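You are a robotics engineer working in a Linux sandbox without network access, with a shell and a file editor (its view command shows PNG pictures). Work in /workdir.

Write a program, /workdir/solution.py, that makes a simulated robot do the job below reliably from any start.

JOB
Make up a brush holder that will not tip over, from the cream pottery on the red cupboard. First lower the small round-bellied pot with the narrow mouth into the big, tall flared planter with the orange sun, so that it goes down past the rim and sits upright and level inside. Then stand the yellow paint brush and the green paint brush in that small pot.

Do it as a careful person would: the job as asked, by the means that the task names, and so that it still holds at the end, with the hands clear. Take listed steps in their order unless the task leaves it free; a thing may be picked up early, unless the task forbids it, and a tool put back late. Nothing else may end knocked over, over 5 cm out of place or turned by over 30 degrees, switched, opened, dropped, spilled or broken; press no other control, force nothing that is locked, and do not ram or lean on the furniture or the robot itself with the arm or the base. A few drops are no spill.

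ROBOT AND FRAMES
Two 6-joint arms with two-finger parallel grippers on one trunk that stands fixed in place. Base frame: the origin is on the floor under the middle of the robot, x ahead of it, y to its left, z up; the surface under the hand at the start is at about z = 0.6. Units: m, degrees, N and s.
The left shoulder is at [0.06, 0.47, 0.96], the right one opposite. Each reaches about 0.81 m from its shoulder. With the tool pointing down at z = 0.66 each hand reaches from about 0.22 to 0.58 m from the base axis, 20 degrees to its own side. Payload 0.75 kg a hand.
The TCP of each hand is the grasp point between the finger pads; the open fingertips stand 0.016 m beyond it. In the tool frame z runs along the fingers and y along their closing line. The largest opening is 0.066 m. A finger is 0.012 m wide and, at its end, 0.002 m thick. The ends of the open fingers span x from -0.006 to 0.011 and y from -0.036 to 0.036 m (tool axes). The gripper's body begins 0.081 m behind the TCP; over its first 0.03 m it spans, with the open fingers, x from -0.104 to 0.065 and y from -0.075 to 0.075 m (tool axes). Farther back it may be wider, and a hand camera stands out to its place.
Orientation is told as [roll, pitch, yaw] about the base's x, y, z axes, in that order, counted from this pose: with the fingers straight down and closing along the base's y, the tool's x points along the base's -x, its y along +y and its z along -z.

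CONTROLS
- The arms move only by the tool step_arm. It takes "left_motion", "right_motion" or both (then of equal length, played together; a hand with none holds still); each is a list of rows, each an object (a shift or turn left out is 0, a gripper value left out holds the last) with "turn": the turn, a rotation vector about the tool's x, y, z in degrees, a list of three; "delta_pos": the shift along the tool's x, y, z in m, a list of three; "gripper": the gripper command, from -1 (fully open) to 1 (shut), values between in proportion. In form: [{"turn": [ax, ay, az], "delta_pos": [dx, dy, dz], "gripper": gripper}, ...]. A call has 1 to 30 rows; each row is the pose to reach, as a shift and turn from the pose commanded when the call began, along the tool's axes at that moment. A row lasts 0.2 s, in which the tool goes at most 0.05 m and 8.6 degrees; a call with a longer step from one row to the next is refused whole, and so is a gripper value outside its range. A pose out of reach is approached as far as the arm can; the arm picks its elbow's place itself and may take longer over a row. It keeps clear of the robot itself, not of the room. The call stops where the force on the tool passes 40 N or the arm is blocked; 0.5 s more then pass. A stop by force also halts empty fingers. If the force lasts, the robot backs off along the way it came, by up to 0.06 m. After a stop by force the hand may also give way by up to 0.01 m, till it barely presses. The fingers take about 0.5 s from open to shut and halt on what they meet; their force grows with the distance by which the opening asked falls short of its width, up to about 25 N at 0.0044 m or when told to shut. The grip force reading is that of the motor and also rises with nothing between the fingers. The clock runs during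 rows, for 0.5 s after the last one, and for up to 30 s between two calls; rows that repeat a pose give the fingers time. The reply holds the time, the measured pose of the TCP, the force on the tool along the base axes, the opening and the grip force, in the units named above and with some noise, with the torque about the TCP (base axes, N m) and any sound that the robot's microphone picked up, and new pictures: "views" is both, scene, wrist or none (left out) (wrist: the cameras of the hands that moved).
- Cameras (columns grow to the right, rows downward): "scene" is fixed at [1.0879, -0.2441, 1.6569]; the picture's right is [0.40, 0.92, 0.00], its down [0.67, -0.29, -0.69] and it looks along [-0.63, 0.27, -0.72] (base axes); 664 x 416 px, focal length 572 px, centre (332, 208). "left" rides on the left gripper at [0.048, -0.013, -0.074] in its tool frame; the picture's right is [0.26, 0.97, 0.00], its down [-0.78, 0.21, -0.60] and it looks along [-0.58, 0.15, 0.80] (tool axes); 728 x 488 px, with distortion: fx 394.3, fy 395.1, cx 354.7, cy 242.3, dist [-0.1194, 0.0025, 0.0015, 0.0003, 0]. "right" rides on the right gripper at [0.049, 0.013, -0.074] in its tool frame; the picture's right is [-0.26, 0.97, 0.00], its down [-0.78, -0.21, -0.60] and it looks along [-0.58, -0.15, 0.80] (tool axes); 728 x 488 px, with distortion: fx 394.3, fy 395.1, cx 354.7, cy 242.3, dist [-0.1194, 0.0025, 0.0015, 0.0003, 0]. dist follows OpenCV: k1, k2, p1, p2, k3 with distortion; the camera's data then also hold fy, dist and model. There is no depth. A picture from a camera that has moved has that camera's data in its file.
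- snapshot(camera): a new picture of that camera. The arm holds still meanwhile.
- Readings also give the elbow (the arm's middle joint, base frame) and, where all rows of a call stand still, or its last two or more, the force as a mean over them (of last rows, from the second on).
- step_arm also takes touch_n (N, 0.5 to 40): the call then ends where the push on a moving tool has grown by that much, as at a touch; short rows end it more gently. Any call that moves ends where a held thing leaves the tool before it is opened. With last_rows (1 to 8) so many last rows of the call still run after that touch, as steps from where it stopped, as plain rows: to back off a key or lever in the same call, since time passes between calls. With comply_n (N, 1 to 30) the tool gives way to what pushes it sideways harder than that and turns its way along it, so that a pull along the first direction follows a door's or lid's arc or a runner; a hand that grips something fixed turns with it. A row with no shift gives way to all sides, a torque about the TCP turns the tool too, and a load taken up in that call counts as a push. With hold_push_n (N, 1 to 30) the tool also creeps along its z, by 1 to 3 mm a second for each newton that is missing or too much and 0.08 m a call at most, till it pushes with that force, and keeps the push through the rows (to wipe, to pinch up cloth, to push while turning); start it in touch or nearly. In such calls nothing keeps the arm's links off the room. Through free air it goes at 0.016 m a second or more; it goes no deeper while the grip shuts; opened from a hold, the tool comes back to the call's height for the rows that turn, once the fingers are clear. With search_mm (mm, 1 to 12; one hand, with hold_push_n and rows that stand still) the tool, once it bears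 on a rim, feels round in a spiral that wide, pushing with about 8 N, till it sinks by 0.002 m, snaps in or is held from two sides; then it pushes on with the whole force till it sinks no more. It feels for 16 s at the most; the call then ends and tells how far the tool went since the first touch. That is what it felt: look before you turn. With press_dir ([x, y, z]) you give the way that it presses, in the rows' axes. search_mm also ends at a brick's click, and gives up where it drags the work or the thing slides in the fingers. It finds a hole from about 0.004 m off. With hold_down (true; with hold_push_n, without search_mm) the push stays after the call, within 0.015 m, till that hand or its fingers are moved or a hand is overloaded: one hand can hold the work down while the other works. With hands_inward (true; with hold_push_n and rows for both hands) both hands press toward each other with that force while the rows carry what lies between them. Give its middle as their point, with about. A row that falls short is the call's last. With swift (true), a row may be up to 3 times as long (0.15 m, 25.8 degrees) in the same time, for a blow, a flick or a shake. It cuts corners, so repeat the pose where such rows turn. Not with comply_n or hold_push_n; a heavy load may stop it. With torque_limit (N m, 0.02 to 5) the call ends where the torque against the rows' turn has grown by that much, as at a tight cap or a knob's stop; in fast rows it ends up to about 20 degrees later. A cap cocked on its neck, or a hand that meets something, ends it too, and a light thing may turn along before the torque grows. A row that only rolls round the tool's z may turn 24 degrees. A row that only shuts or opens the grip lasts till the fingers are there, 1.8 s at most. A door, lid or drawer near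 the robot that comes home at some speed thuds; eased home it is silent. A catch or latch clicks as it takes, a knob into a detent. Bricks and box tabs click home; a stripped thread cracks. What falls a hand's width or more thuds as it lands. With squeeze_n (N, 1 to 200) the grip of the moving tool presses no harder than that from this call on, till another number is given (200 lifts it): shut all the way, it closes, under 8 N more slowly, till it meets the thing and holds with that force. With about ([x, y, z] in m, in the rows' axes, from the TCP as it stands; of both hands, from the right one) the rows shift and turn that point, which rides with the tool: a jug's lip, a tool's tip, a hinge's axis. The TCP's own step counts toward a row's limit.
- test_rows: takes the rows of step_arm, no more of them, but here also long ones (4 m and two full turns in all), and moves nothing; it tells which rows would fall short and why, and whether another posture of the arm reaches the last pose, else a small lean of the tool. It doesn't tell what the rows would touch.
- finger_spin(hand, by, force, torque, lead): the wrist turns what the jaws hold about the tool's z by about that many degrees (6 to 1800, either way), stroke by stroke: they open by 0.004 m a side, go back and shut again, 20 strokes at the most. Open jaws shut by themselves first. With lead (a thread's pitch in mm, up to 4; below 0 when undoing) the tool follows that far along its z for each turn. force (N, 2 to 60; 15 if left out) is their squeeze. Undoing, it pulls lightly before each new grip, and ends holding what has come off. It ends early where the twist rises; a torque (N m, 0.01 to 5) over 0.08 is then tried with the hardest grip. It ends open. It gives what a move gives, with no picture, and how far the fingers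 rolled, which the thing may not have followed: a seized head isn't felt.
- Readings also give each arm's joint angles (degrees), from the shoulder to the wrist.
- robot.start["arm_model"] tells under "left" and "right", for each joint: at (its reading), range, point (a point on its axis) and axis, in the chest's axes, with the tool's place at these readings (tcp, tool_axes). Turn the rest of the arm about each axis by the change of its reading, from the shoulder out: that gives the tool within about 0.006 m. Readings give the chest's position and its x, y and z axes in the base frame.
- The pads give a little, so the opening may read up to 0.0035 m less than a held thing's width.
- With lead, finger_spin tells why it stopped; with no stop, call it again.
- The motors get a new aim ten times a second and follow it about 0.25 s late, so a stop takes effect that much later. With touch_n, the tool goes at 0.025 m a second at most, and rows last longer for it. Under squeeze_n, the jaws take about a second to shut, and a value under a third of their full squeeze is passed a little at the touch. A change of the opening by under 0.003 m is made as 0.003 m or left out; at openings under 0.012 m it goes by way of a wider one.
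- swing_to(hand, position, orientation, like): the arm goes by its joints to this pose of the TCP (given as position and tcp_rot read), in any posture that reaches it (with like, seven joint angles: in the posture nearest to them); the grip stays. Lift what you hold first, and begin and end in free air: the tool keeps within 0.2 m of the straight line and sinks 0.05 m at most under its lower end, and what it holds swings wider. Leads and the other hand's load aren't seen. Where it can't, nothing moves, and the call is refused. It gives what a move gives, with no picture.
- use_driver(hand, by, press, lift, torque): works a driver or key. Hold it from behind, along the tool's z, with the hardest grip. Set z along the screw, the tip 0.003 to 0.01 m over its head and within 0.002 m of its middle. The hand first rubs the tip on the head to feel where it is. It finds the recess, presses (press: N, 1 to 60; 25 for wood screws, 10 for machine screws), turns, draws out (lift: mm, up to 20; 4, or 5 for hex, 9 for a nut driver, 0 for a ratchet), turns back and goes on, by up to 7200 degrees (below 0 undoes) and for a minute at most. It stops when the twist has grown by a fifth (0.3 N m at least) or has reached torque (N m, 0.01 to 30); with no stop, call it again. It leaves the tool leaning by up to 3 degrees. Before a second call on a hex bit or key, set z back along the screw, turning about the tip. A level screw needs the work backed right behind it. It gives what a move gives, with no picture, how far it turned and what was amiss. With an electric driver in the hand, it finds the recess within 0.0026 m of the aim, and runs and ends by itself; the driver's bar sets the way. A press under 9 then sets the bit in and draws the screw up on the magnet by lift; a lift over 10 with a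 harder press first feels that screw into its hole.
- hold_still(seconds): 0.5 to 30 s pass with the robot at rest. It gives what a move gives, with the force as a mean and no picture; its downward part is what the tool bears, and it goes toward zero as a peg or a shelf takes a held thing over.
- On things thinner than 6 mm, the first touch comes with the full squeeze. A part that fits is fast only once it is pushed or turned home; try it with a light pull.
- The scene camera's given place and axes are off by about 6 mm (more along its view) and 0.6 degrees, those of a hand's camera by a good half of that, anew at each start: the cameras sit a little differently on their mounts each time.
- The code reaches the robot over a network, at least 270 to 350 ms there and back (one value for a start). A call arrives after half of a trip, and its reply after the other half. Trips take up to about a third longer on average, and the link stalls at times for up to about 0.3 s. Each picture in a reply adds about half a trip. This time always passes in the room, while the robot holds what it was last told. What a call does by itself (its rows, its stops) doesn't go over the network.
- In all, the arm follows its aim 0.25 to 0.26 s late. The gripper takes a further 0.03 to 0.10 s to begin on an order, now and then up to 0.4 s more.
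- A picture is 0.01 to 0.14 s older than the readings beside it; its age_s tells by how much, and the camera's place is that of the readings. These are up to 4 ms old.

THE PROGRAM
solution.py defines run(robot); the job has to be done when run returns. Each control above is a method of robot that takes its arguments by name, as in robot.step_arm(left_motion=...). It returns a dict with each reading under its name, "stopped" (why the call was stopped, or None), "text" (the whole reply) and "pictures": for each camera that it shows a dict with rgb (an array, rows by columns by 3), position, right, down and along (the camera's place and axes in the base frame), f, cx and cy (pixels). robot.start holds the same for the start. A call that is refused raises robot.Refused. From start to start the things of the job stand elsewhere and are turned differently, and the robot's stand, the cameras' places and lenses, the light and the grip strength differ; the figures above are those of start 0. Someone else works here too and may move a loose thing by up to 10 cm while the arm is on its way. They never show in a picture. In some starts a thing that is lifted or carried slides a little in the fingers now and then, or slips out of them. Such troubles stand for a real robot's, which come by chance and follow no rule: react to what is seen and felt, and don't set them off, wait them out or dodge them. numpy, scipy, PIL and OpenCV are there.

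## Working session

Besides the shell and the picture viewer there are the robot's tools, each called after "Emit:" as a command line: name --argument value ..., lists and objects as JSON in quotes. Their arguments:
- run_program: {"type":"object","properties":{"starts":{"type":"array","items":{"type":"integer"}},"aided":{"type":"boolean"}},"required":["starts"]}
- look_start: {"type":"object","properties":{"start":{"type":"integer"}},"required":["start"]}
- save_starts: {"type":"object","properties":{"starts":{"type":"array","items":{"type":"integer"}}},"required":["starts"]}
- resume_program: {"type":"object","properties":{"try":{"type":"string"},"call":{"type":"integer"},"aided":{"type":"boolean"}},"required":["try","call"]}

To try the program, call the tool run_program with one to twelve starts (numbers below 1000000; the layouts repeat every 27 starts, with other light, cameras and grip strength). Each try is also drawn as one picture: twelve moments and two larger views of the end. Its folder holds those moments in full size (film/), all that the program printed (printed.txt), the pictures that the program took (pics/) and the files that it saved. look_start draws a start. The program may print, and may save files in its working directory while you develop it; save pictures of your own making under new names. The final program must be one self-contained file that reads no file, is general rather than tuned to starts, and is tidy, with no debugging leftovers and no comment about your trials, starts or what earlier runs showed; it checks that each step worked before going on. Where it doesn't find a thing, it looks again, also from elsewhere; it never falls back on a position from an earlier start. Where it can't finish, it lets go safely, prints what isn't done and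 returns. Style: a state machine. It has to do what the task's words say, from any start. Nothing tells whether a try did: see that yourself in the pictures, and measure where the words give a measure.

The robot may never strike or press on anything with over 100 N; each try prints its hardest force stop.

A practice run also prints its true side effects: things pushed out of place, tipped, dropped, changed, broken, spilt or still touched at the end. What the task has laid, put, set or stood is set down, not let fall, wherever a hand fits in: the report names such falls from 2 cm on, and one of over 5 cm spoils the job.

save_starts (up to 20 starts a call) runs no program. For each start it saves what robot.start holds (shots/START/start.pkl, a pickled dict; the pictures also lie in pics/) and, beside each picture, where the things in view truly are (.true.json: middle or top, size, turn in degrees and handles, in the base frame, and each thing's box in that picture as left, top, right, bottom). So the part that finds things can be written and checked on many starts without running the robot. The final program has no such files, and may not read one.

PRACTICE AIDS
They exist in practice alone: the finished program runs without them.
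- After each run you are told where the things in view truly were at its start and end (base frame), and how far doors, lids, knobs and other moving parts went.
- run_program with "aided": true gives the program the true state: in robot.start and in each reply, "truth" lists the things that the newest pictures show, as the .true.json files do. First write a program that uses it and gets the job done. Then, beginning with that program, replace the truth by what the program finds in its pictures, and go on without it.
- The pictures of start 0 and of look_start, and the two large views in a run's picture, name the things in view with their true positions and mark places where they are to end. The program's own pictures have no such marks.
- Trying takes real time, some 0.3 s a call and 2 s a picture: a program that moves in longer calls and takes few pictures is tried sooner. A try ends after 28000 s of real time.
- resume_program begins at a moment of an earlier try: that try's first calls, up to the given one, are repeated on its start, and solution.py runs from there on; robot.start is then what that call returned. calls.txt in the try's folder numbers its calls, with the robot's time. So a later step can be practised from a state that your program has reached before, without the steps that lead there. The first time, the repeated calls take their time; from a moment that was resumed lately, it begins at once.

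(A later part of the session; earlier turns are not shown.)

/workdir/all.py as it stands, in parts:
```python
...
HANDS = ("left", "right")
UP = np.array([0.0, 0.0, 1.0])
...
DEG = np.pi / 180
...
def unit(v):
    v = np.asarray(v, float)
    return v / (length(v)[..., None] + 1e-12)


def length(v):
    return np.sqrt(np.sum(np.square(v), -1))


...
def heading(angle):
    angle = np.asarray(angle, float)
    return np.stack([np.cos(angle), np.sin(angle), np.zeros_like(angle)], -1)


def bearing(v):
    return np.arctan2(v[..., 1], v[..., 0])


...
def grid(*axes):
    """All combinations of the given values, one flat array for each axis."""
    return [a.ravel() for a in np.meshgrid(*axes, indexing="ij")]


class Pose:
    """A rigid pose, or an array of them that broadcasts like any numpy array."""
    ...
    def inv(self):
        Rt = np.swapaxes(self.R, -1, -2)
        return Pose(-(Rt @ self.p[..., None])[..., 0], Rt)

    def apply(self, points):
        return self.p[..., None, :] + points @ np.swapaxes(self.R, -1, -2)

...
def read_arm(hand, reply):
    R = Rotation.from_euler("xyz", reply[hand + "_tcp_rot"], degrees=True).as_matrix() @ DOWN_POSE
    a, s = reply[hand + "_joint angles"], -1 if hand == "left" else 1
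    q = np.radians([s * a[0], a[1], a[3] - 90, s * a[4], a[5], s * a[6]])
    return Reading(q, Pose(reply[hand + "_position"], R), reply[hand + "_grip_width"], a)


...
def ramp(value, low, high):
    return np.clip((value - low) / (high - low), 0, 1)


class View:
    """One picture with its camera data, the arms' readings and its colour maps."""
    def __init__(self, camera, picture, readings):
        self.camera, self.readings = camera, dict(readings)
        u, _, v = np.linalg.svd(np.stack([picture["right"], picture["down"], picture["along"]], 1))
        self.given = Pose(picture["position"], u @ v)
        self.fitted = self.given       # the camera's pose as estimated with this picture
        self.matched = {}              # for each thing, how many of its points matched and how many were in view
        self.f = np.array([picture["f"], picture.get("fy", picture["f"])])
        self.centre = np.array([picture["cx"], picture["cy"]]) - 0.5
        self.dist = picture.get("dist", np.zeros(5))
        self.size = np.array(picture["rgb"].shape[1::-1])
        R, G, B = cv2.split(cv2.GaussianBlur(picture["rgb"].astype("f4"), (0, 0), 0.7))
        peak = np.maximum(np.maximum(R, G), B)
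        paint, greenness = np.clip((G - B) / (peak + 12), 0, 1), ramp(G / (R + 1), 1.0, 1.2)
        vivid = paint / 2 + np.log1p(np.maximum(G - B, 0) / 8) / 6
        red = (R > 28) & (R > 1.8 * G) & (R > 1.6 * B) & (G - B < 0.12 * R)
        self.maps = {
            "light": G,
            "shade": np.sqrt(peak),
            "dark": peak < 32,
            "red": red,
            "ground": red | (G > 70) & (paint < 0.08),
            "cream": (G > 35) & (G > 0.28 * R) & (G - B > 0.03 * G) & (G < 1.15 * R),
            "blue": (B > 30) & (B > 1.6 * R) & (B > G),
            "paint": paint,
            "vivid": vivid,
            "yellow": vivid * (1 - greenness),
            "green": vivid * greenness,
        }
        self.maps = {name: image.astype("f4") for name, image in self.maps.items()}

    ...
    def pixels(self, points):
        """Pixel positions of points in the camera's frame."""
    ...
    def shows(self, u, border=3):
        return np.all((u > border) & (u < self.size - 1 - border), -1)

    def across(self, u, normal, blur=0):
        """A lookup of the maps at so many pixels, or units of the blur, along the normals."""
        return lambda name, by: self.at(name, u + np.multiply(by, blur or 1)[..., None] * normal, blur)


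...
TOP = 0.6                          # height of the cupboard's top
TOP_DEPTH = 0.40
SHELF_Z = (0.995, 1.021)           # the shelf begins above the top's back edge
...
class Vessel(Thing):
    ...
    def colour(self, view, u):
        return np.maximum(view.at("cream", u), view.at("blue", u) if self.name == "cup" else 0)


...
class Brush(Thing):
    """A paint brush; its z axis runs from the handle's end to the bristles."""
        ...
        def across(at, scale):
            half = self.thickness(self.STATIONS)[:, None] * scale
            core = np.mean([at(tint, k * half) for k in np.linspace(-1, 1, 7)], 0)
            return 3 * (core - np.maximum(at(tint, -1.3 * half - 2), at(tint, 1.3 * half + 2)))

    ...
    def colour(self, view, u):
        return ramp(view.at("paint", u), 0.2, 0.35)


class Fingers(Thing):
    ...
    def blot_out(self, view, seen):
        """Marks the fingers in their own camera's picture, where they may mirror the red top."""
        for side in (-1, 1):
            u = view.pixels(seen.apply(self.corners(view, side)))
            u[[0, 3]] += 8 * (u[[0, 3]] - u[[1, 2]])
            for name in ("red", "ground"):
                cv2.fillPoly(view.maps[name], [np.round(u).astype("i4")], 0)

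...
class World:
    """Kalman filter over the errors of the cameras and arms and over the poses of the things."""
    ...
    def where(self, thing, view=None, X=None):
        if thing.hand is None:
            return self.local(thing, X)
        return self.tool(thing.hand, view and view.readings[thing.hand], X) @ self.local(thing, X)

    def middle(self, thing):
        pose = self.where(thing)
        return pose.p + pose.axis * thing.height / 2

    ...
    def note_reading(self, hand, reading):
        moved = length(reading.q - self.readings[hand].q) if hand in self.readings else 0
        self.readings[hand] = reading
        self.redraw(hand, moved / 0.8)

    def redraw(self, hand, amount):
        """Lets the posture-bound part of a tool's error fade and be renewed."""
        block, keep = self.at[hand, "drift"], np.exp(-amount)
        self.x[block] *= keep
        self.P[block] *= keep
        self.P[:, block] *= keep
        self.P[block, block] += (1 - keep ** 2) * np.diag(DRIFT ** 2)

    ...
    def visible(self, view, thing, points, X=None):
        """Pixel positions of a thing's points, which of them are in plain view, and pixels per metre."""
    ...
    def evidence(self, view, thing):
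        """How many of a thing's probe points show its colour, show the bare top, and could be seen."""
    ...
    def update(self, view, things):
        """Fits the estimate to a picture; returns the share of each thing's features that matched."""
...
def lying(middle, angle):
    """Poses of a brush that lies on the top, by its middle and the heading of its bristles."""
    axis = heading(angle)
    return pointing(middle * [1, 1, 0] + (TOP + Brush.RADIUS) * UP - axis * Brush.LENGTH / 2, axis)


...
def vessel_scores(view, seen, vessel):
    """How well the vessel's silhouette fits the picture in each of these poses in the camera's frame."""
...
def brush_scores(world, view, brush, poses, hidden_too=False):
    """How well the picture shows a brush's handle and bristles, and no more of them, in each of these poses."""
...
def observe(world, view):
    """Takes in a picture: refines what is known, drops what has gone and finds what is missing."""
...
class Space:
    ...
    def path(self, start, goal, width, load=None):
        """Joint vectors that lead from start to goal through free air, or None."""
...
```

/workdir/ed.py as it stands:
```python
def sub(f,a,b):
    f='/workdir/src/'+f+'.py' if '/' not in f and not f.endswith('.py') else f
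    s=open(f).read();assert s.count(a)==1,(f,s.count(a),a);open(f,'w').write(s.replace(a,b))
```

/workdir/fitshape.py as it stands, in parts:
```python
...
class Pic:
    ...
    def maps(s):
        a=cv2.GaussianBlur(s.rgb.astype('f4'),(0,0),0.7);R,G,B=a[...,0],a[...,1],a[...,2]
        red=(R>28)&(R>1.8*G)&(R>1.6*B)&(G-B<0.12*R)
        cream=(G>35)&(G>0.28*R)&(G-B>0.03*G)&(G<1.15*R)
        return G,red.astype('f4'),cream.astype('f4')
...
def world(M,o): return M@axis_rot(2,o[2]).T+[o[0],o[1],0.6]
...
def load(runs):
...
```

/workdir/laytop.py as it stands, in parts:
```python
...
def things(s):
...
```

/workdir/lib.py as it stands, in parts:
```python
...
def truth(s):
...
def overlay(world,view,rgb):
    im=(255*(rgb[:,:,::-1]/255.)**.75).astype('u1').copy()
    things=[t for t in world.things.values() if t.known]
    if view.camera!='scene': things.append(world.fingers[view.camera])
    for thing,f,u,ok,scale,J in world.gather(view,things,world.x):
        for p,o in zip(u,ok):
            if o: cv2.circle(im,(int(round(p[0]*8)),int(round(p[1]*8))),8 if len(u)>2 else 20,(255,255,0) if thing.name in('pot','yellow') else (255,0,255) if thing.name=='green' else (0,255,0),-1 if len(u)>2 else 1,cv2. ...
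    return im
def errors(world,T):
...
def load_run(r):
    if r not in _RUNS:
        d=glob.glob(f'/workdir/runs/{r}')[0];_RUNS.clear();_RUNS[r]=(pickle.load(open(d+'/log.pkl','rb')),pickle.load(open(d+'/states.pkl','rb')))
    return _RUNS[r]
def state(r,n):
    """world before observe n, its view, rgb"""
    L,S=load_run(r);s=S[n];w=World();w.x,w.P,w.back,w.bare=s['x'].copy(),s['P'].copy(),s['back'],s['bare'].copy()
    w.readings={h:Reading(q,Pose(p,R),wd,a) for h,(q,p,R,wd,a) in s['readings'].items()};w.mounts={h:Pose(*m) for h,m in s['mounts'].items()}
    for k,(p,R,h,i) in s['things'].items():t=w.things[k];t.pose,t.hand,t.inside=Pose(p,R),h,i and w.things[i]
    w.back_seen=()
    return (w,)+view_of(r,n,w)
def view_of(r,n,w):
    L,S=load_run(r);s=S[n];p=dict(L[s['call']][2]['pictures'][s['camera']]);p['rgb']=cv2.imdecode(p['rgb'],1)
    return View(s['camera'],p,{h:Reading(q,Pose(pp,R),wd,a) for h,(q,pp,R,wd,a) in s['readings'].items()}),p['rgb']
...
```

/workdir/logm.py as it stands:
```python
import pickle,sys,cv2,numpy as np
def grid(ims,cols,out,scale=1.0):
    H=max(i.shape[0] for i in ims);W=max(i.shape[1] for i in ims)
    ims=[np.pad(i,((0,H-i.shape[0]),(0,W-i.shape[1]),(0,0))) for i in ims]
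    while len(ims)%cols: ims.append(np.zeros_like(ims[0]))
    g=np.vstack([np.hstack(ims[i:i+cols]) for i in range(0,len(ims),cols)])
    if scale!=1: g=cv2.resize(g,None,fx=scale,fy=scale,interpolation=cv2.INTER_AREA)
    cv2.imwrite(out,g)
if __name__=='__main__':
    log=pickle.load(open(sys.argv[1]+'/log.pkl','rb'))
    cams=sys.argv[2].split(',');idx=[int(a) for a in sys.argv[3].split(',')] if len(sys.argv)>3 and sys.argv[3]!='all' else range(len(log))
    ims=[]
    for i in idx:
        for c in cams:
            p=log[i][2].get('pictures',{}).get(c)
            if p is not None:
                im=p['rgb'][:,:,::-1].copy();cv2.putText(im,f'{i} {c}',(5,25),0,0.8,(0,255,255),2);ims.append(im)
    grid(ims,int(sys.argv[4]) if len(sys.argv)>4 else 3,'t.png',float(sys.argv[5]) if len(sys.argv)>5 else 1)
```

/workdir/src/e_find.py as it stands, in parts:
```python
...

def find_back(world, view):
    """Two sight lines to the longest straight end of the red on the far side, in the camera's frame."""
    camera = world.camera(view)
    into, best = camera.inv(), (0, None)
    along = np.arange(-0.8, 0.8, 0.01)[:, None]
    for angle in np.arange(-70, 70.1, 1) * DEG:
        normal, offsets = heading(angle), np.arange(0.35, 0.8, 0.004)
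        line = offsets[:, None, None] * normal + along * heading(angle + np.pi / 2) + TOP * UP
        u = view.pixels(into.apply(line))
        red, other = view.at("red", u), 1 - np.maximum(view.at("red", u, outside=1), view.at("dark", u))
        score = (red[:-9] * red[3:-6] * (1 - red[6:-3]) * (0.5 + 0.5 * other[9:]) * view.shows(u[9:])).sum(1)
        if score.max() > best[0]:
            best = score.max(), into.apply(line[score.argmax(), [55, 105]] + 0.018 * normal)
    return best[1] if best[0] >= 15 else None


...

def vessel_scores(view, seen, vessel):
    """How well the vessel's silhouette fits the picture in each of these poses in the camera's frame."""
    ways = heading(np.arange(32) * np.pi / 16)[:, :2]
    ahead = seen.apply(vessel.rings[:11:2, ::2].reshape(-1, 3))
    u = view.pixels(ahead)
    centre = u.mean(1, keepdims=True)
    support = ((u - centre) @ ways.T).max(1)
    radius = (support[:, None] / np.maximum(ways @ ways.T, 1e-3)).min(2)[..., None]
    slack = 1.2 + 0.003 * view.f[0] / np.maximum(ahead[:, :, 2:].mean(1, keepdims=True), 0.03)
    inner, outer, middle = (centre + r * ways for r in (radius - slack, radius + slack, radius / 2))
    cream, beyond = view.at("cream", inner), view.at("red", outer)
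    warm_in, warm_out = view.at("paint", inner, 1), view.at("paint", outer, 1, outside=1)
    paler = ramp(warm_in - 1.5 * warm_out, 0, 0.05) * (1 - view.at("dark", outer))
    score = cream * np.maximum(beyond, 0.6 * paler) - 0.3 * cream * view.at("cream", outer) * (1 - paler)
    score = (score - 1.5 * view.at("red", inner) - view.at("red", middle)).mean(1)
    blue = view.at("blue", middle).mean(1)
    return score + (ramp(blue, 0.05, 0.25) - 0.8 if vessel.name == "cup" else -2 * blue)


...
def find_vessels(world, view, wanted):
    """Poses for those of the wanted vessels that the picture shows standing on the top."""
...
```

View /workdir/t.png

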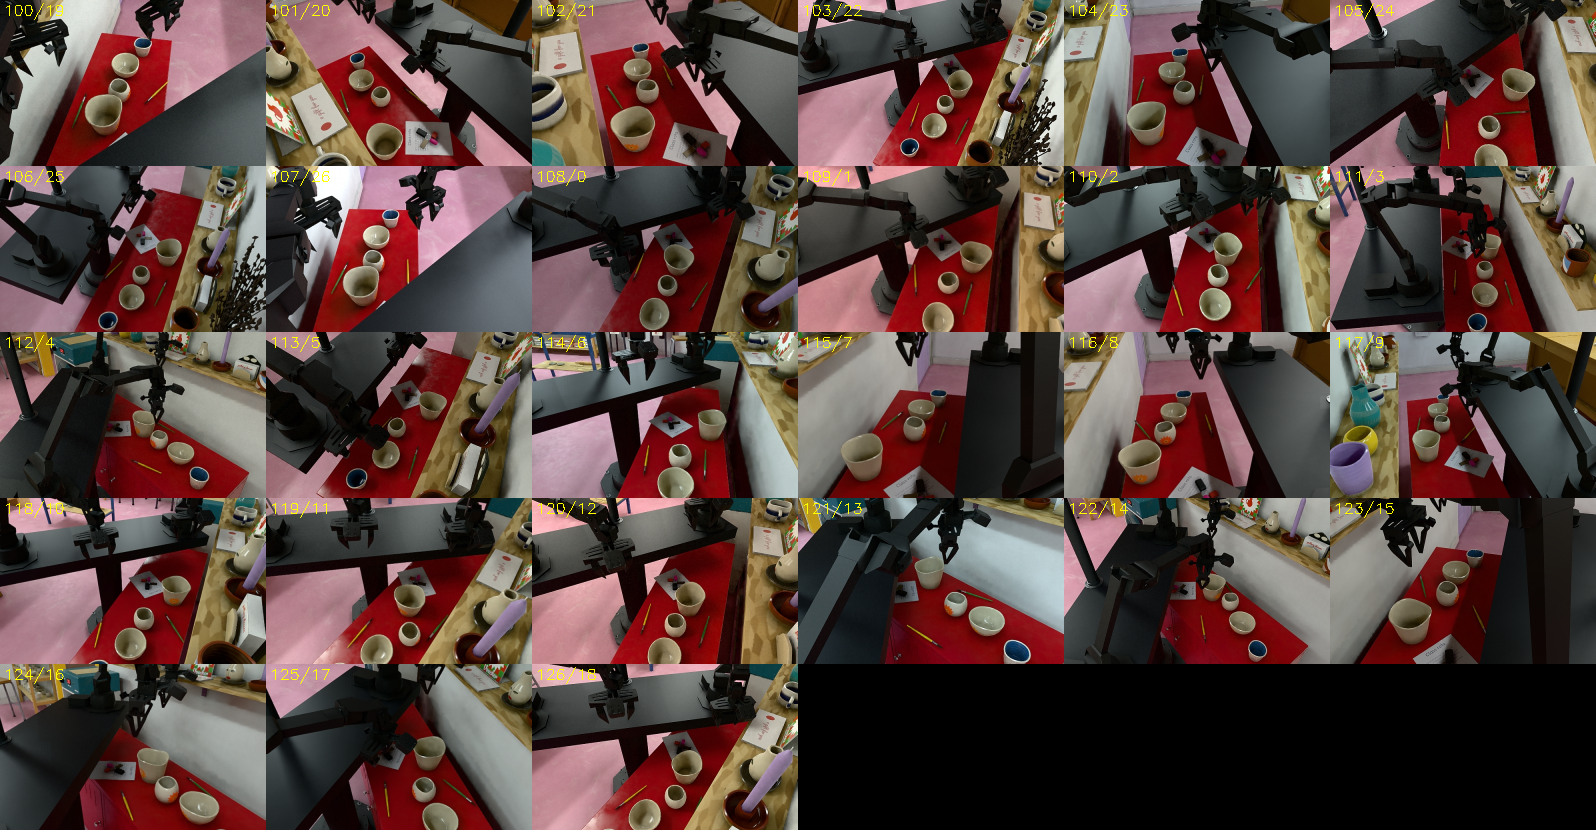

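```bash
cd /workdir && cat ed.py && python3 - <<'E'
from ed import sub
s=open('src/e_find.py').read()
a=s.index('def find_back');b=s.index('def vessel_scores')
new='''def edge_scores(view, camera, angle, offsets, blur):
    """How well a picture shows the red falling off at the top's two long edges, for each distance of the back one."""
    normal, along = heading(angle), np.arange(-0.8, 0.8, 0.01)[:, None] * heading(angle + np.pi / 2)
    behind = np.maximum(camera.p @ normal - offsets + 0.005, 0)       # from behind, the shelf hides the edge
    hidden = behind * (SHELF_Z[1] - TOP) / (camera.p[2] - SHELF_Z[1]) + 0.005 * (behind > 0)
    score = 0
    for distances, outward, weight in ((offsets - hidden, normal, 1), (offsets - TOP_DEPTH, -normal, 0.6)):
        ahead = camera.inv().apply(distances[:, None, None] * normal + along + TOP * UP)
        u = view.pixels(ahead)
        tangent = unit(np.gradient(u, axis=1))[..., ::-1] * [1, -1]
        beyond = view.pixels(ahead + 0.01 * outward @ camera.R) - u
        at = view.across(u, tangent * np.sign((beyond * tangent).sum(-1, keepdims=True)), blur)
        fall = ramp(at("glow", -1.3) - at("glow", 1.3), 0.08, 0.5) * at("red", -2.5) * (1 - 0.6 * at("dark", 2.5))
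        score += weight * (fall * view.shows(u, 8) * (ahead[..., 2] > 0.05)).sum(1)
    return score


def find_back(world, view):
    """How well a picture shows the top's back edge, and two sight lines to its visible end in the camera's frame."""
    camera = world.camera(view)
    angles, offsets = np.arange(-70, 70.1, 1) * DEG, np.arange(0.35, 0.8, 0.004)
    for blur in (2, 0):
        scores = np.array([edge_scores(view, camera, angle, offsets, blur) for angle in angles])
        i, j = np.unravel_index(scores.argmax(), scores.shape)
        angle, offset = angles[i], offsets[j]
        angles, offsets = angle + np.arange(-2, 2.1, 0.2) * DEG, offset + np.arange(-0.02, 0.021, 0.001)
    normal = heading(angle)
    z = SHELF_Z[1] if camera.p @ normal > offset - 0.005 else TOP
    ends = (offset - 0.005 * (z > TOP)) * normal + z * UP + np.outer([-0.3, 0.3], heading(angle + np.pi / 2))
    return scores.max(), camera.inv().apply(ends)


def back_edge(camera, sights):
    """Normal and distance of the top's back edge; a camera behind it sees the red end at the shelf."""
    rays = sights @ camera.R.T
    a, b = camera.p + rays * (TOP - camera.p[2]) / rays[:, 2:]
    normal = unit(np.cross(b - a, UP))
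    behind = max((camera.p - a) @ normal, 0)
    return normal, a @ normal + behind * (SHELF_Z[1] - TOP) / (camera.p[2] - TOP) + 0.005 * (behind > 0)


'''
open('src/e_find.py','w').write(s[:a]+new+s[b:])
sub('b_view','''            "red": red,
''','''            "red": red,
            "glow": (R - G) / np.percentile(np.r_[(R - G)[red], 100], 70),
''')
E
cat > t_back.py <<'E'
from lib import *
S=list(range(51))+list(range(100,208))
if len(sys.argv)>1:S=S[int(sys.argv[1])::2]
E=[]
for s in S:
    d=pickle.load(open(f'shots/{s}/start.pkl','rb'));T=truth(s);w=World()
    for h in HANDS:w.note_reading(h,read_arm(h,d))
    v=View('scene',d['pictures']['scene'],w.readings);t0=time.time()
    sc,si=find_back(w,v);dt=time.time()-t0
    b=w.back=back_edge(w.camera(v),si);n,o=T['back']
    f=find_vessels(w,v,[w.things['pot'],w.things['planter']])
    sh=np.mean([(P.p-T[t.name])@n for t,P in f.items()]) if f else 0
    if b[0]@w.camera(v).p>b[1]: sh*=.5
    mid=T['pot']+n*(o-n@T['pot'])
    e=(np.degrees(bearing(b[0])-bearing(n)),1e3*(b[1]-b[0]@mid-sh),sc);E.append(e)
    if abs(e[0])>1.6 or abs(e[1])>10 or sc<30:print(s,s%27,np.array(e),'%.0f'%(1e3*sh),len(f))
print(dt,np.median(E,0),np.percentile(np.abs(E),[10,90],axis=0))
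E
export OMP_NUM_THREADS=1; python3 t_back.py 0 > o0.txt & python3 t_back.py 1 > o1.txt; wait; cat o0.txt o1.txt
```

```text
def sub(f,a,b):
    f='/workdir/src/'+f+'.py' if '/' not in f and not f.endswith('.py') else f
    s=open(f).read();assert s.count(a)==1,(f,s.count(a),a);open(f,'w').write(s.replace(a,b))
26 26 [-1.8   -5.462 75.584] 20 2
42 15 [ -0.2   -75.195 111.093] 76 1
1.5866286754608154 [-0.2   -1.508 74.733] [[  0.      0.409  55.007]
 [  0.8     4.321 101.737]]
1.663400650024414 [-0.    -0.992 75.798] [[  0.      0.208  58.661]
 [  0.64    3.941 101.134]]
```

```bash
cd /workdir && python3 - <<'E'
from ed import sub
sub('e_find','''    """How well a picture shows the top's back edge, and two sight lines to its visible end in the camera's frame."""''','''    """Two sight lines, in the camera's frame, to where the picture shows the top ending at the back, or None."""''')
sub('e_find','''    return scores.max(), camera.inv().apply(ends)''','''    return camera.inv().apply(ends) if scores.max() > 25 else None''')
E
sed -i 's/sc,si=find_back(w,v)/sc,si=99,find_back(w,v)/' t_back.py
cat > t_scene.py <<'E'
from lib import *
S=list(range(51))+list(range(100,208))
if len(sys.argv)>1: S=S[int(sys.argv[1][1:])::2] if sys.argv[1][0]=='h' else list(map(int,sys.argv[1].split(',')))
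for s in S:
    d=pickle.load(open(f'shots/{s}/start.pkl','rb'));T=truth(s);w=World();t0=time.time()
    for h in HANDS:w.note_reading(h,read_arm(h,d))
    o=[]
    for c in ('scene',)+HANDS:
        v=View(c,d['pictures'][c],w.readings);observe(w,v);e=errors(w,T)
        bad={k[:3]:x for k,x in e.items() if (x is None and k not in('bowl','cup')) or (x is not None and (np.hypot(*x[:2])>32 or (len(x)>2 and abs(x[2])>8)))}
        bad.update({n:'inside' for n,t in w.things.items() if t.inside})
        if bad:o.append(c[0]+str(bad).replace("'",'').replace(' ','').replace(':None','?'))
    if o:print(s,*o,flush=True)
print('done')
E
export OMP_NUM_THREADS=1; time (python3 t_scene.py h0 > o0.txt & python3 t_scene.py h1 > o1.txt; wait); cat o0.txt o1.txt | sort -n
```

```text
done
done
24 s{gre:[12,30,0]} l{gre:[14,32,-1]} r{gre:[14,32,0]}
42 s{pot:[79,162],pla?,yel:[25,-55,-180]} l{pot:[75,166],pla?,yel:[22,-52,-179]} r{pot:[77,170],pla?,yel:[24,-48,-179]}
48 s{pot?} l{pot?}
108 s{pot?} l{pot?}
110 s{gre?}
112 s{gre?}
113 s{pot?}
122 s{gre:[24,-51,180]} l{gre:[22,-47,180]} r{gre:[22,-46,180]}
126 s{gre?}
160 s{pot?} l{pot?}
162 s{yel?} l{yel?} r{yel:[2,3,180]}
164 s{pla?}
170 s{pot:[1,-37],pla:[1,-33],bow:[0,-43],cup:[-2,-41],yel:[0,-33,0],gre:[3,-43,-1]} l{gre:[0,-35,-1]}
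189 s{pla?,gre?} l{pla?} r{pla?}
199 s{gre?}
203 s{gre?}
204 s{yel?} l{yel?} r{yel?}
real	4m46.598s
user	9m12.177s
sys	0m8.238s
```

```bash
cd /workdir && cat > t_show.py <<'E'
from lib import *
ims=[]
for a in sys.argv[1].split(','):
    s,cam=int(a.rstrip('lr')),{'l':'left','r':'right'}.get(a[-1],'scene')
    d=pickle.load(open(f'shots/{s}/start.pkl','rb'));w=World()
    for h in HANDS:w.note_reading(h,read_arm(h,d))
    for c in ('scene',)+HANDS:
        v=View(c,d['pictures'][c],w.readings);observe(w,v)
        if c==cam:break
    im=overlay(w,v,d['pictures'][c]['rgb']);T=truth(s)
    u=v.pixels(w.camera(v).inv().apply(T['pot'][None]))[0]
    x,y=int(np.clip(u[0]-200,0,im.shape[1]-400)),int(np.clip(u[1]-160,0,im.shape[0]-320))
    im=cv2.resize(im[y:y+320,x:x+400],None,fx=1.3,fy=1.3,interpolation=cv2.INTER_CUBIC);cv2.putText(im,a,(3,20),0,.7,(0,255,255),2);ims.append(im)
ims+=[0*ims[0]]*(-len(ims)%3)
cv2.imwrite('t.png',np.vstack([np.hstack(ims[i:i+3]) for i in range(0,len(ims),3)]))
E
python3 t_show.py 42,122,162r,48,108,160,189,204,164
```

```text
(no output)
```

View /workdir/t.png

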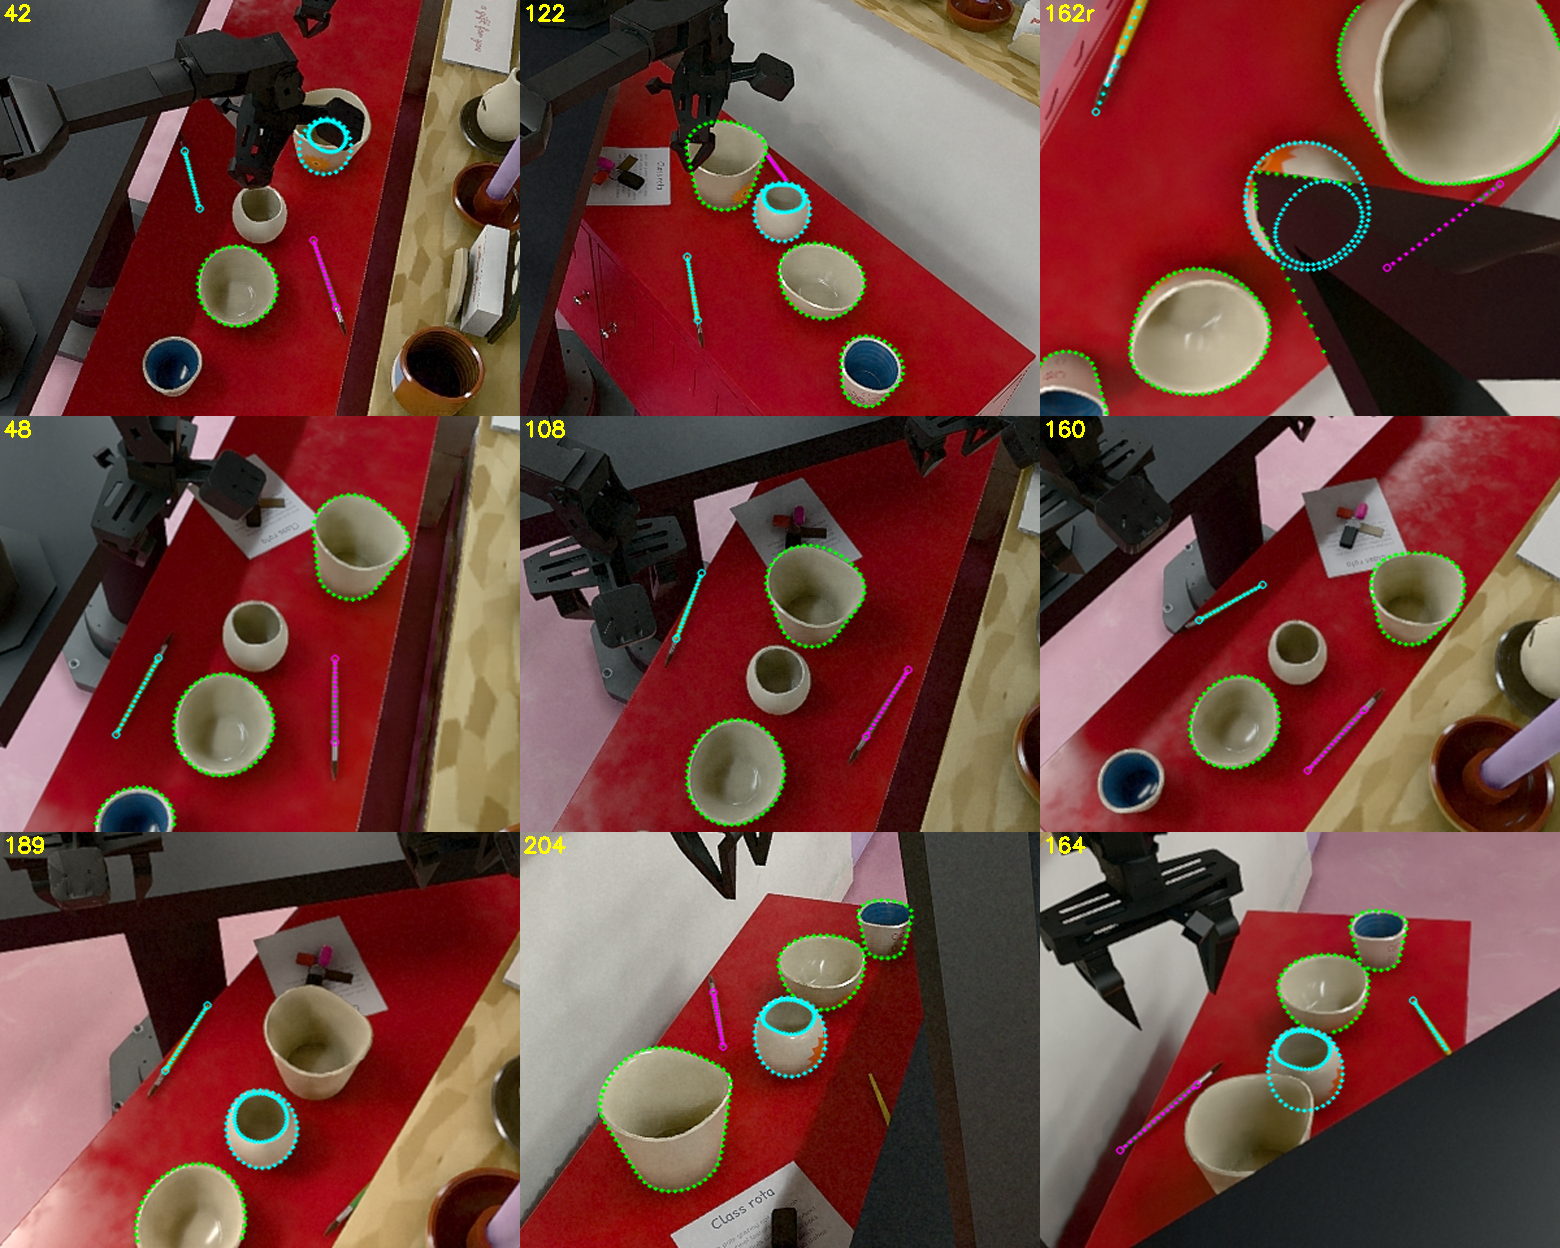

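```bash
cd /workdir && cat > t1.py <<'E'
from lib import *
ims=[]
for s,name in ((48,'pot'),(108,'pot'),(160,'pot'),(42,'pot'),(189,'planter'),(100,'pot')):
    d=pickle.load(open(f'shots/{s}/start.pkl','rb'));w=World();T=truth(s)
    for h in HANDS:w.note_reading(h,read_arm(h,d))
    v=View('scene',d['pictures']['scene'],w.readings);cam=w.camera(v);t=w.things[name]
    x,y=grid(*[np.arange(-.04,.04,.002)]*2);P=Pose(np.c_[x+T[name][0],y+T[name][1],0*x+TOP],np.eye(3))
    sc=vessel_scores(v,cam.inv()@P,t);i=sc.argmax();print(s,name,sc.max(),x[i],y[i])
    u=v.pixels(cam.inv().apply(P.p[i][None]+.04*UP))[0].astype(int);k=55 if name=='planter' else 35
    c=lambda m:cv2.resize(m[u[1]-k:u[1]+k,u[0]-k:u[0]+k],(240,240),interpolation=cv2.INTER_NEAREST)
    rgb=d['pictures']['scene']['rgb'][:,:,::-1]
    m=(255*np.dstack([0*v.maps['red'],v.maps['cream'],v.maps['red']])).astype('u1')
    ims.append(np.vstack([c(rgb),c(m)]))
cv2.imwrite('t.png',np.hstack(ims))
E
python3 t1.py
```

```text
48 pot 0.9983105839451238 -0.011999999999999976 -0.001999999999999967
108 pot 1.0 -0.007999999999999972 -0.003999999999999969
160 pot 1.0 -0.003999999999999969 -0.003999999999999969
42 pot 0.8891559055813745 -0.001999999999999967 -0.011999999999999976
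189 planter 0.7601315773765388 -0.01599999999999998 0.00600000000000004
100 pot 0.6240355157513333 0.008000000000000042 -0.013999999999999978
```

View /workdir/t.png

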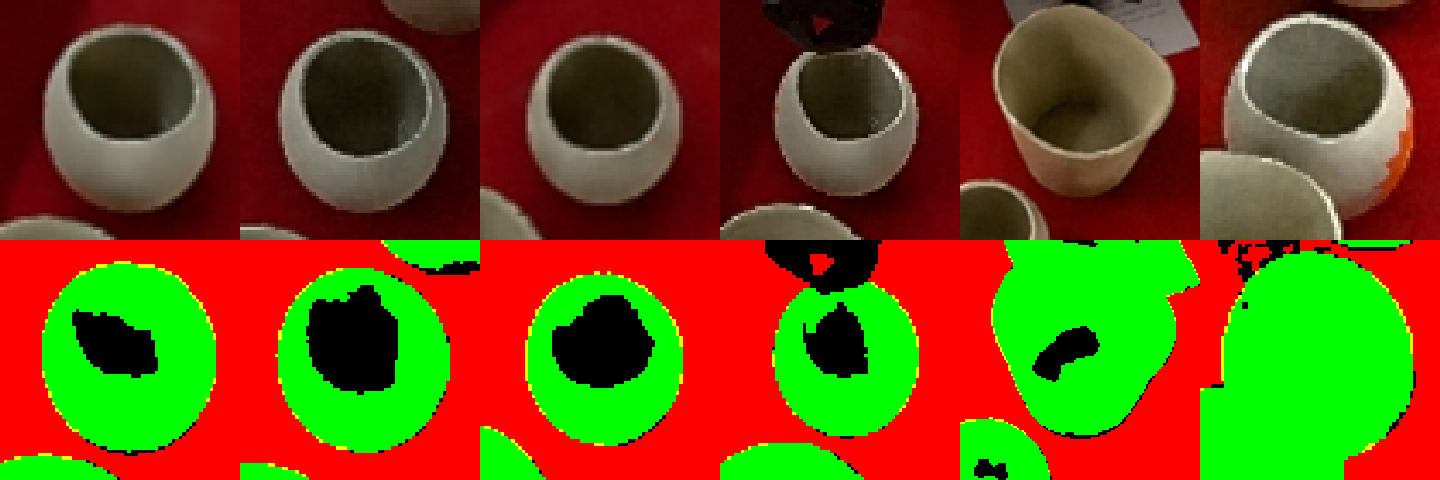

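```bash
cd /workdir && python3 - <<'E'
from ed import sub
sub('e_find','''        body = spots + 0.6 * vessel.height * UP
        u = view.pixels(into.apply(body))
        likely = spots[view.at("blue" if vessel.name == "cup" else "cream", u, 3) > 0.3]
''','''        u = view.pixels(into.apply(spots[:, None] + vessel.rings[5, ::6] * [0.8, 0.8, 1]))
        likely = spots[(vessel.colour(view, u).mean(1) > 0.35) & (view.at("red", u).mean(1) < 0.2)]
''')
E
export OMP_NUM_THREADS=1; time (python3 t_scene.py h0 > o0.txt & python3 t_scene.py h1 > o1.txt; wait); cat o0.txt o1.txt | sort -n
```

```text
done
done
24 s{gre:[12,30,0]} l{gre:[14,32,-1]} r{gre:[14,32,0]}
42 s{yel:[27,-54,-180]} l{yel:[24,-51,-179]} r{yel:[25,-48,-180]}
110 s{gre?}
112 s{gre?}
122 s{gre:[24,-51,180]} l{gre:[22,-47,180]} r{gre:[22,-46,180]}
126 s{gre?}
162 s{yel?} l{yel?} r{yel:[2,3,180]}
164 s{pla?}
170 s{pot:[1,-33],bow:[0,-39],cup:[-1,-35],gre:[3,-39,-1]}
189 s{gre?}
199 s{gre?}
203 s{gre?}
204 s{yel?} l{yel?} r{yel?}
real	4m49.113s
user	9m15.341s
sys	0m3.489s
```

```bash
cd /workdir && cat > t1.py <<'E'
from lib import *
ims=[]
for s,name,c in ((42,'yellow','scene'),(122,'green','scene'),(162,'yellow','right'),(110,'green','scene'),(112,'green','scene'),(126,'green','scene'),(199,'green','scene'),(203,'green','scene'),(162,'yellow','scene'),(204,'yellow','scene')):
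    d=pickle.load(open(f'shots/{s}/start.pkl','rb'));w=World();T=truth(s)
    for h in HANDS:w.note_reading(h,read_arm(h,d))
    v=View(c,d['pictures'][c],w.readings);cam=w.camera(v)
    u=v.pixels(cam.inv().apply(T[name][0][None]))[0];k=2.6 if c=='scene' else 1.2
    im=(255*(d['pictures'][c]['rgb'][:,:,::-1]/255.)**.7).astype('u1')
    im=cv2.warpAffine(im,np.array([[k,0,150-k*u[0]],[0,k,150-k*u[1]]]),(300,300),flags=cv2.INTER_CUBIC);cv2.putText(im,str(s),(3,20),0,.7,(0,255,255),2);ims.append(im)
cv2.imwrite('t.png',np.vstack([np.hstack(ims[:5]),np.hstack(ims[5:])]))
E
python3 t1.py
```

```text
(no output)
```

View /workdir/t.png

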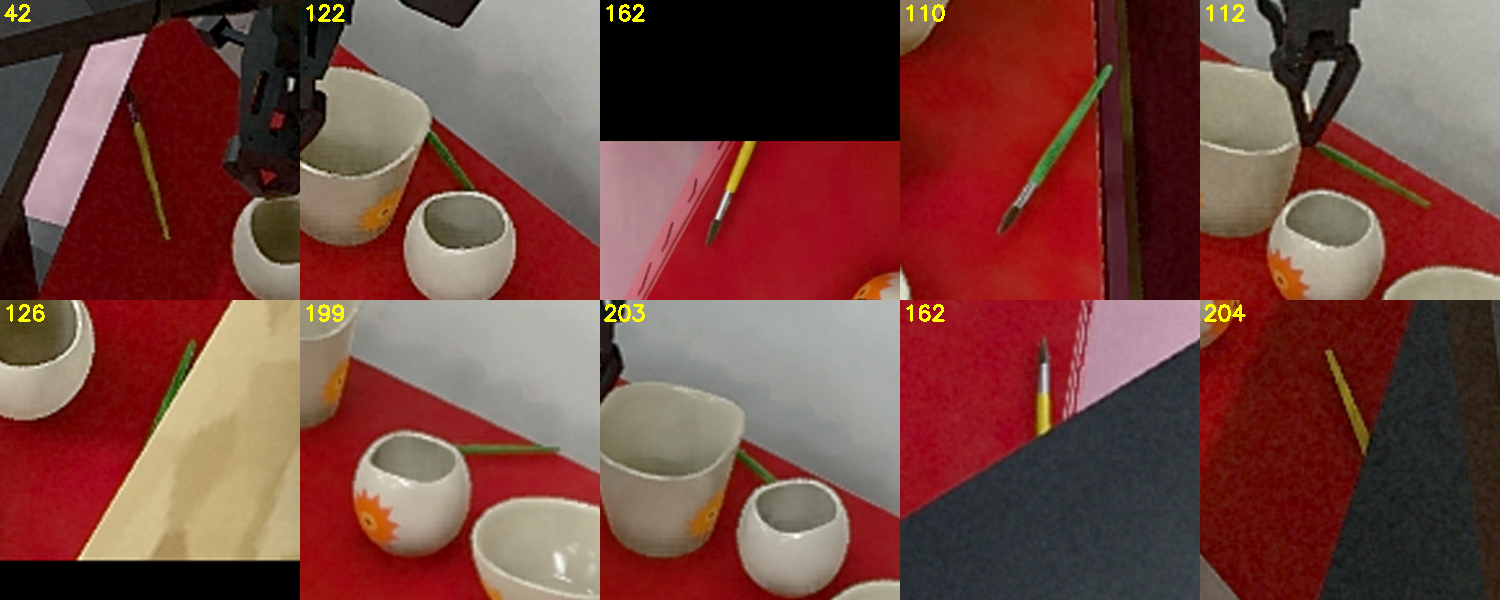

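```bash
cd /workdir && cat > t1.py <<'E'
from lib import *
S=list(range(51))+list(range(100,208));R=[]
for s in S:
    d=pickle.load(open(f'shots/{s}/start.pkl','rb'));w=World()
    for h in HANDS:w.note_reading(h,read_arm(h,d))
    v=View('scene',d['pictures']['scene'],w.readings);cam=w.camera(v)
    angles, offsets = np.arange(-70, 70.1, 1) * DEG, np.arange(0.35, 0.8, 0.004)
    sc=np.array([edge_scores(v,cam,a,offsets,2) for a in angles]);i,j=np.unravel_index(sc.argmax(),sc.shape);b=sc.max()
    n=heading(angles[i]);mid=n*offsets[j]+np.cross(UP,n)*(np.cross(UP,n)@truth(s)['pot'])
    far=(np.abs(heading(angles)@mid-offsets[:,None]).T>.025)|(np.abs(angles-angles[i])>6*DEG)[:,None]
    R.append((s,b,sc[far].max()/b))
R=np.array(R);print(R[np.argsort(-R[:,2])[:6]]);print(R[np.argsort(R[:,1])[:4]])
E
cat > t2.py <<'E'
from lib import *
import os
D=[]
for r in sorted(glob.glob('runs/016*')+glob.glob('runs/014*')):
    r=os.path.basename(r);L,S=load_run(r)
    for n in range(len(S)-1):
        if S[n]['camera']=='scene':continue
        w,_,_=state(r,n+1);v,im=view_of(r,n,w)
        if S[n+1]['call']!=S[n]['call']:
            w.readings=v.readings
            w2,v,im=state(r,n);w=w2
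            if not any(t.known and t.on_top and length(w.middle(t)-w.camera(v).p)<.22 for t in (w.things['yellow'],w.things['green'])):continue
            observe(w,v)
        else: continue
        for t in (w.things['yellow'],w.things['green']):
            if t.known and t.on_top and length(w.middle(t)-v.fitted.p)<.22:
                P=w.where(t);F=lying(P.p+(Brush.HANDLE-Brush.LENGTH/2)*P.axis,bearing(-P.axis))
                a,b=[brush_scores(w,v,t,X[None])[0] for X in (P,F)];D.append((a-b,a,r[-2:],n))
D.sort();print(len(D),np.percentile([d[0] for d in D],[5,10,25,50,75,90]));print([(round(a,2),round(b,2),c,d) for a,b,c,d in D[:6]])
E
export OMP_NUM_THREADS=1; python3 t1.py > o0.txt & python3 t2.py > o1.txt; wait; cat o0.txt o1.txt
```

```text
[[185.     32.721   0.779]
 [170.     52.896   0.621]
 [111.     85.343   0.591]
 [119.     60.323   0.587]
 [125.     37.819   0.583]
 [ 36.     58.286   0.581]]
[[185.     32.721   0.779]
 [ 24.     37.369   0.544]
 [125.     37.819   0.583]
 [158.     43.044   0.426]]
168 [0.    0.    0.    0.068 0.205 0.211]
[(np.float64(-0.18), np.float64(0.32), '34', 32), (np.float64(-0.1), np.float64(0.55), '34', 46), (np.float64(-0.05), np.float64(0.09), '40', 8), (np.float64(-0.05), np.float64(0.09), '40', 10), (np.float64(-0.05), np.float64(0.41), '34', 24), (np.float64(-0.02), np.float64(0.88), '49', 8)]
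```

```bash
cd /workdir && python3 - <<'E'
from ed import sub
sub('e_find','''def has_gone(world, view, thing):
    """Whether the picture shows the bare top where the thing should be."""
    colour, bare, _ = world.evidence(view, thing)
    return bare > 0.12 and bare > 0.2 * colour
''','''def overshoot(world, view, brush):
    """How clearly a lying brush goes on beyond what is taken for the end of its handle."""
    points = np.array([(0, y, s) for y in (0, -0.01, 0.01) for s in np.linspace(-0.008, -0.022, 5)])
    u, ok, _ = world.visible(view, brush, points)
    red, left, right = view.at("red", u).reshape(3, -1)
    return np.mean(ok[:5] * (1 - red) * (1 - view.at("dark", u[:5])) * left * right)


def has_gone(world, view, thing):
    """Whether the picture shows the bare top where the thing should be, or a brush the other way round."""
    colour, bare, _ = world.evidence(view, thing)
    return bare > 0.12 and bare > 0.2 * colour or isinstance(thing, Brush) and overshoot(world, view, thing) > 0.7
''')
E
cat > t2.py <<'E'
from lib import *
import os,lib
D=[]
for r in sorted(glob.glob('runs/016*'))[int(sys.argv[1])::2]:
    r=os.path.basename(r);L,S=load_run(r)
    if r.endswith('40'):continue
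    for n in range(len(S)-1):
        w,v,im=state(r,n);B=[t for t in (w.things['yellow'],w.things['green']) if t.known and t.on_top]
        if not B:continue
        if v.camera!='scene':w.redraw(v.camera,.1);f=w.fingers[v.camera];f.blot_out(v,w.camera(v).inv()@w.where(f,v))
        w.update(v,[t for t in w.things.values() if t.known])
        for t in B:
            P=w.where(t);a=overshoot(w,v,t);near=length(w.middle(t)-w.camera(v).p)<.22
            t.pose=lying(P.p+(Brush.HANDLE-Brush.LENGTH/2)*P.axis,bearing(-P.axis));w.x[w.at[t.name]]=0
            D.append((a,overshoot(w,v,t),has_gone(w,v,t),near,v.camera=='scene',int(r[-2:]),n))
D=np.array(D,float);print(len(D));print(D[np.argsort(-D[:,0])[:5]])
for k in (3,4):m=D[:,k]>0;print(k,m.sum(),(D[m,1]>.7).mean(),D[m,2].mean())
E
export OMP_NUM_THREADS=1; python3 t2.py 0 > o0.txt & python3 t2.py 1 > o1.txt; wait; cat o0.txt o1.txt
```

```text
491
[[ 0.018  0.     0.     0.     0.    47.    10.   ]
 [ 0.     1.     1.     1.     0.    49.    34.   ]
 [ 0.     0.639  0.     0.     0.    49.    34.   ]
 [ 0.     1.     1.     1.     0.    49.    35.   ]
 [ 0.     0.     0.     0.     0.    49.    35.   ]]
3 60 0.5166666666666667 0.6833333333333333
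4 208 0.8605769230769231 0.8942307692307693
422
[[ 0.088  0.     1.     0.     0.    42.     5.   ]
 [ 0.024  0.956  1.     0.     1.    50.     6.   ]
 [ 0.012  1.     1.     1.     0.    48.    37.   ]
 [ 0.002  0.     0.     0.     1.    42.     3.   ]
 [ 0.001  0.     0.     0.     1.    42.     4.   ]]
3 39 0.5897435897435898 0.6923076923076923
4 186 0.7419354838709677 0.946236559139785
```

```bash
cd /workdir && cat > t1.py <<'E'
from lib import *
ims=[]
for s in (185,24,125,170):
    d=pickle.load(open(f'shots/{s}/start.pkl','rb'));w=World()
    for h in HANDS:w.note_reading(h,read_arm(h,d))
    v=View('scene',d['pictures']['scene'],w.readings);cam=w.camera(v)
    angles, offsets = np.arange(-70, 70.1, 1) * DEG, np.arange(0.35, 0.8, 0.004)
    sc=np.array([edge_scores(v,cam,a,offsets,2) for a in angles]);i,j=np.unravel_index(sc.argmax(),sc.shape)
    n=heading(angles[i]);mid=n*offsets[j]+np.cross(UP,n)*(np.cross(UP,n)@truth(s)['pot'])
    far=(np.abs(heading(angles)@mid-offsets[:,None]).T>.025)|(np.abs(angles-angles[i])>6*DEG)[:,None]
    im=(255*(d['pictures']['scene']['rgb'][:,:,::-1]/255.)**.7).astype('u1').copy()
    for (a,b),col in (((i,j),(0,255,0)),(np.unravel_index((sc*far).argmax(),sc.shape),(255,255,0))):
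        for dd in (0,.4):
            for u in v.pixels(cam.inv().apply((offsets[b]-dd)*heading(angles[a])+np.arange(-.8,.8,.03)[:,None]*heading(angles[a]+np.pi/2)+TOP*UP)): cv2.circle(im,tuple(np.clip(u,-99,999).astype(int).tolist()),2,col,-1)
    ims.append(im)
cv2.imwrite('t.png',np.vstack([np.hstack(ims[:2]),np.hstack(ims[2:])]))
E
python3 t1.py
```

```text
(no output)
```

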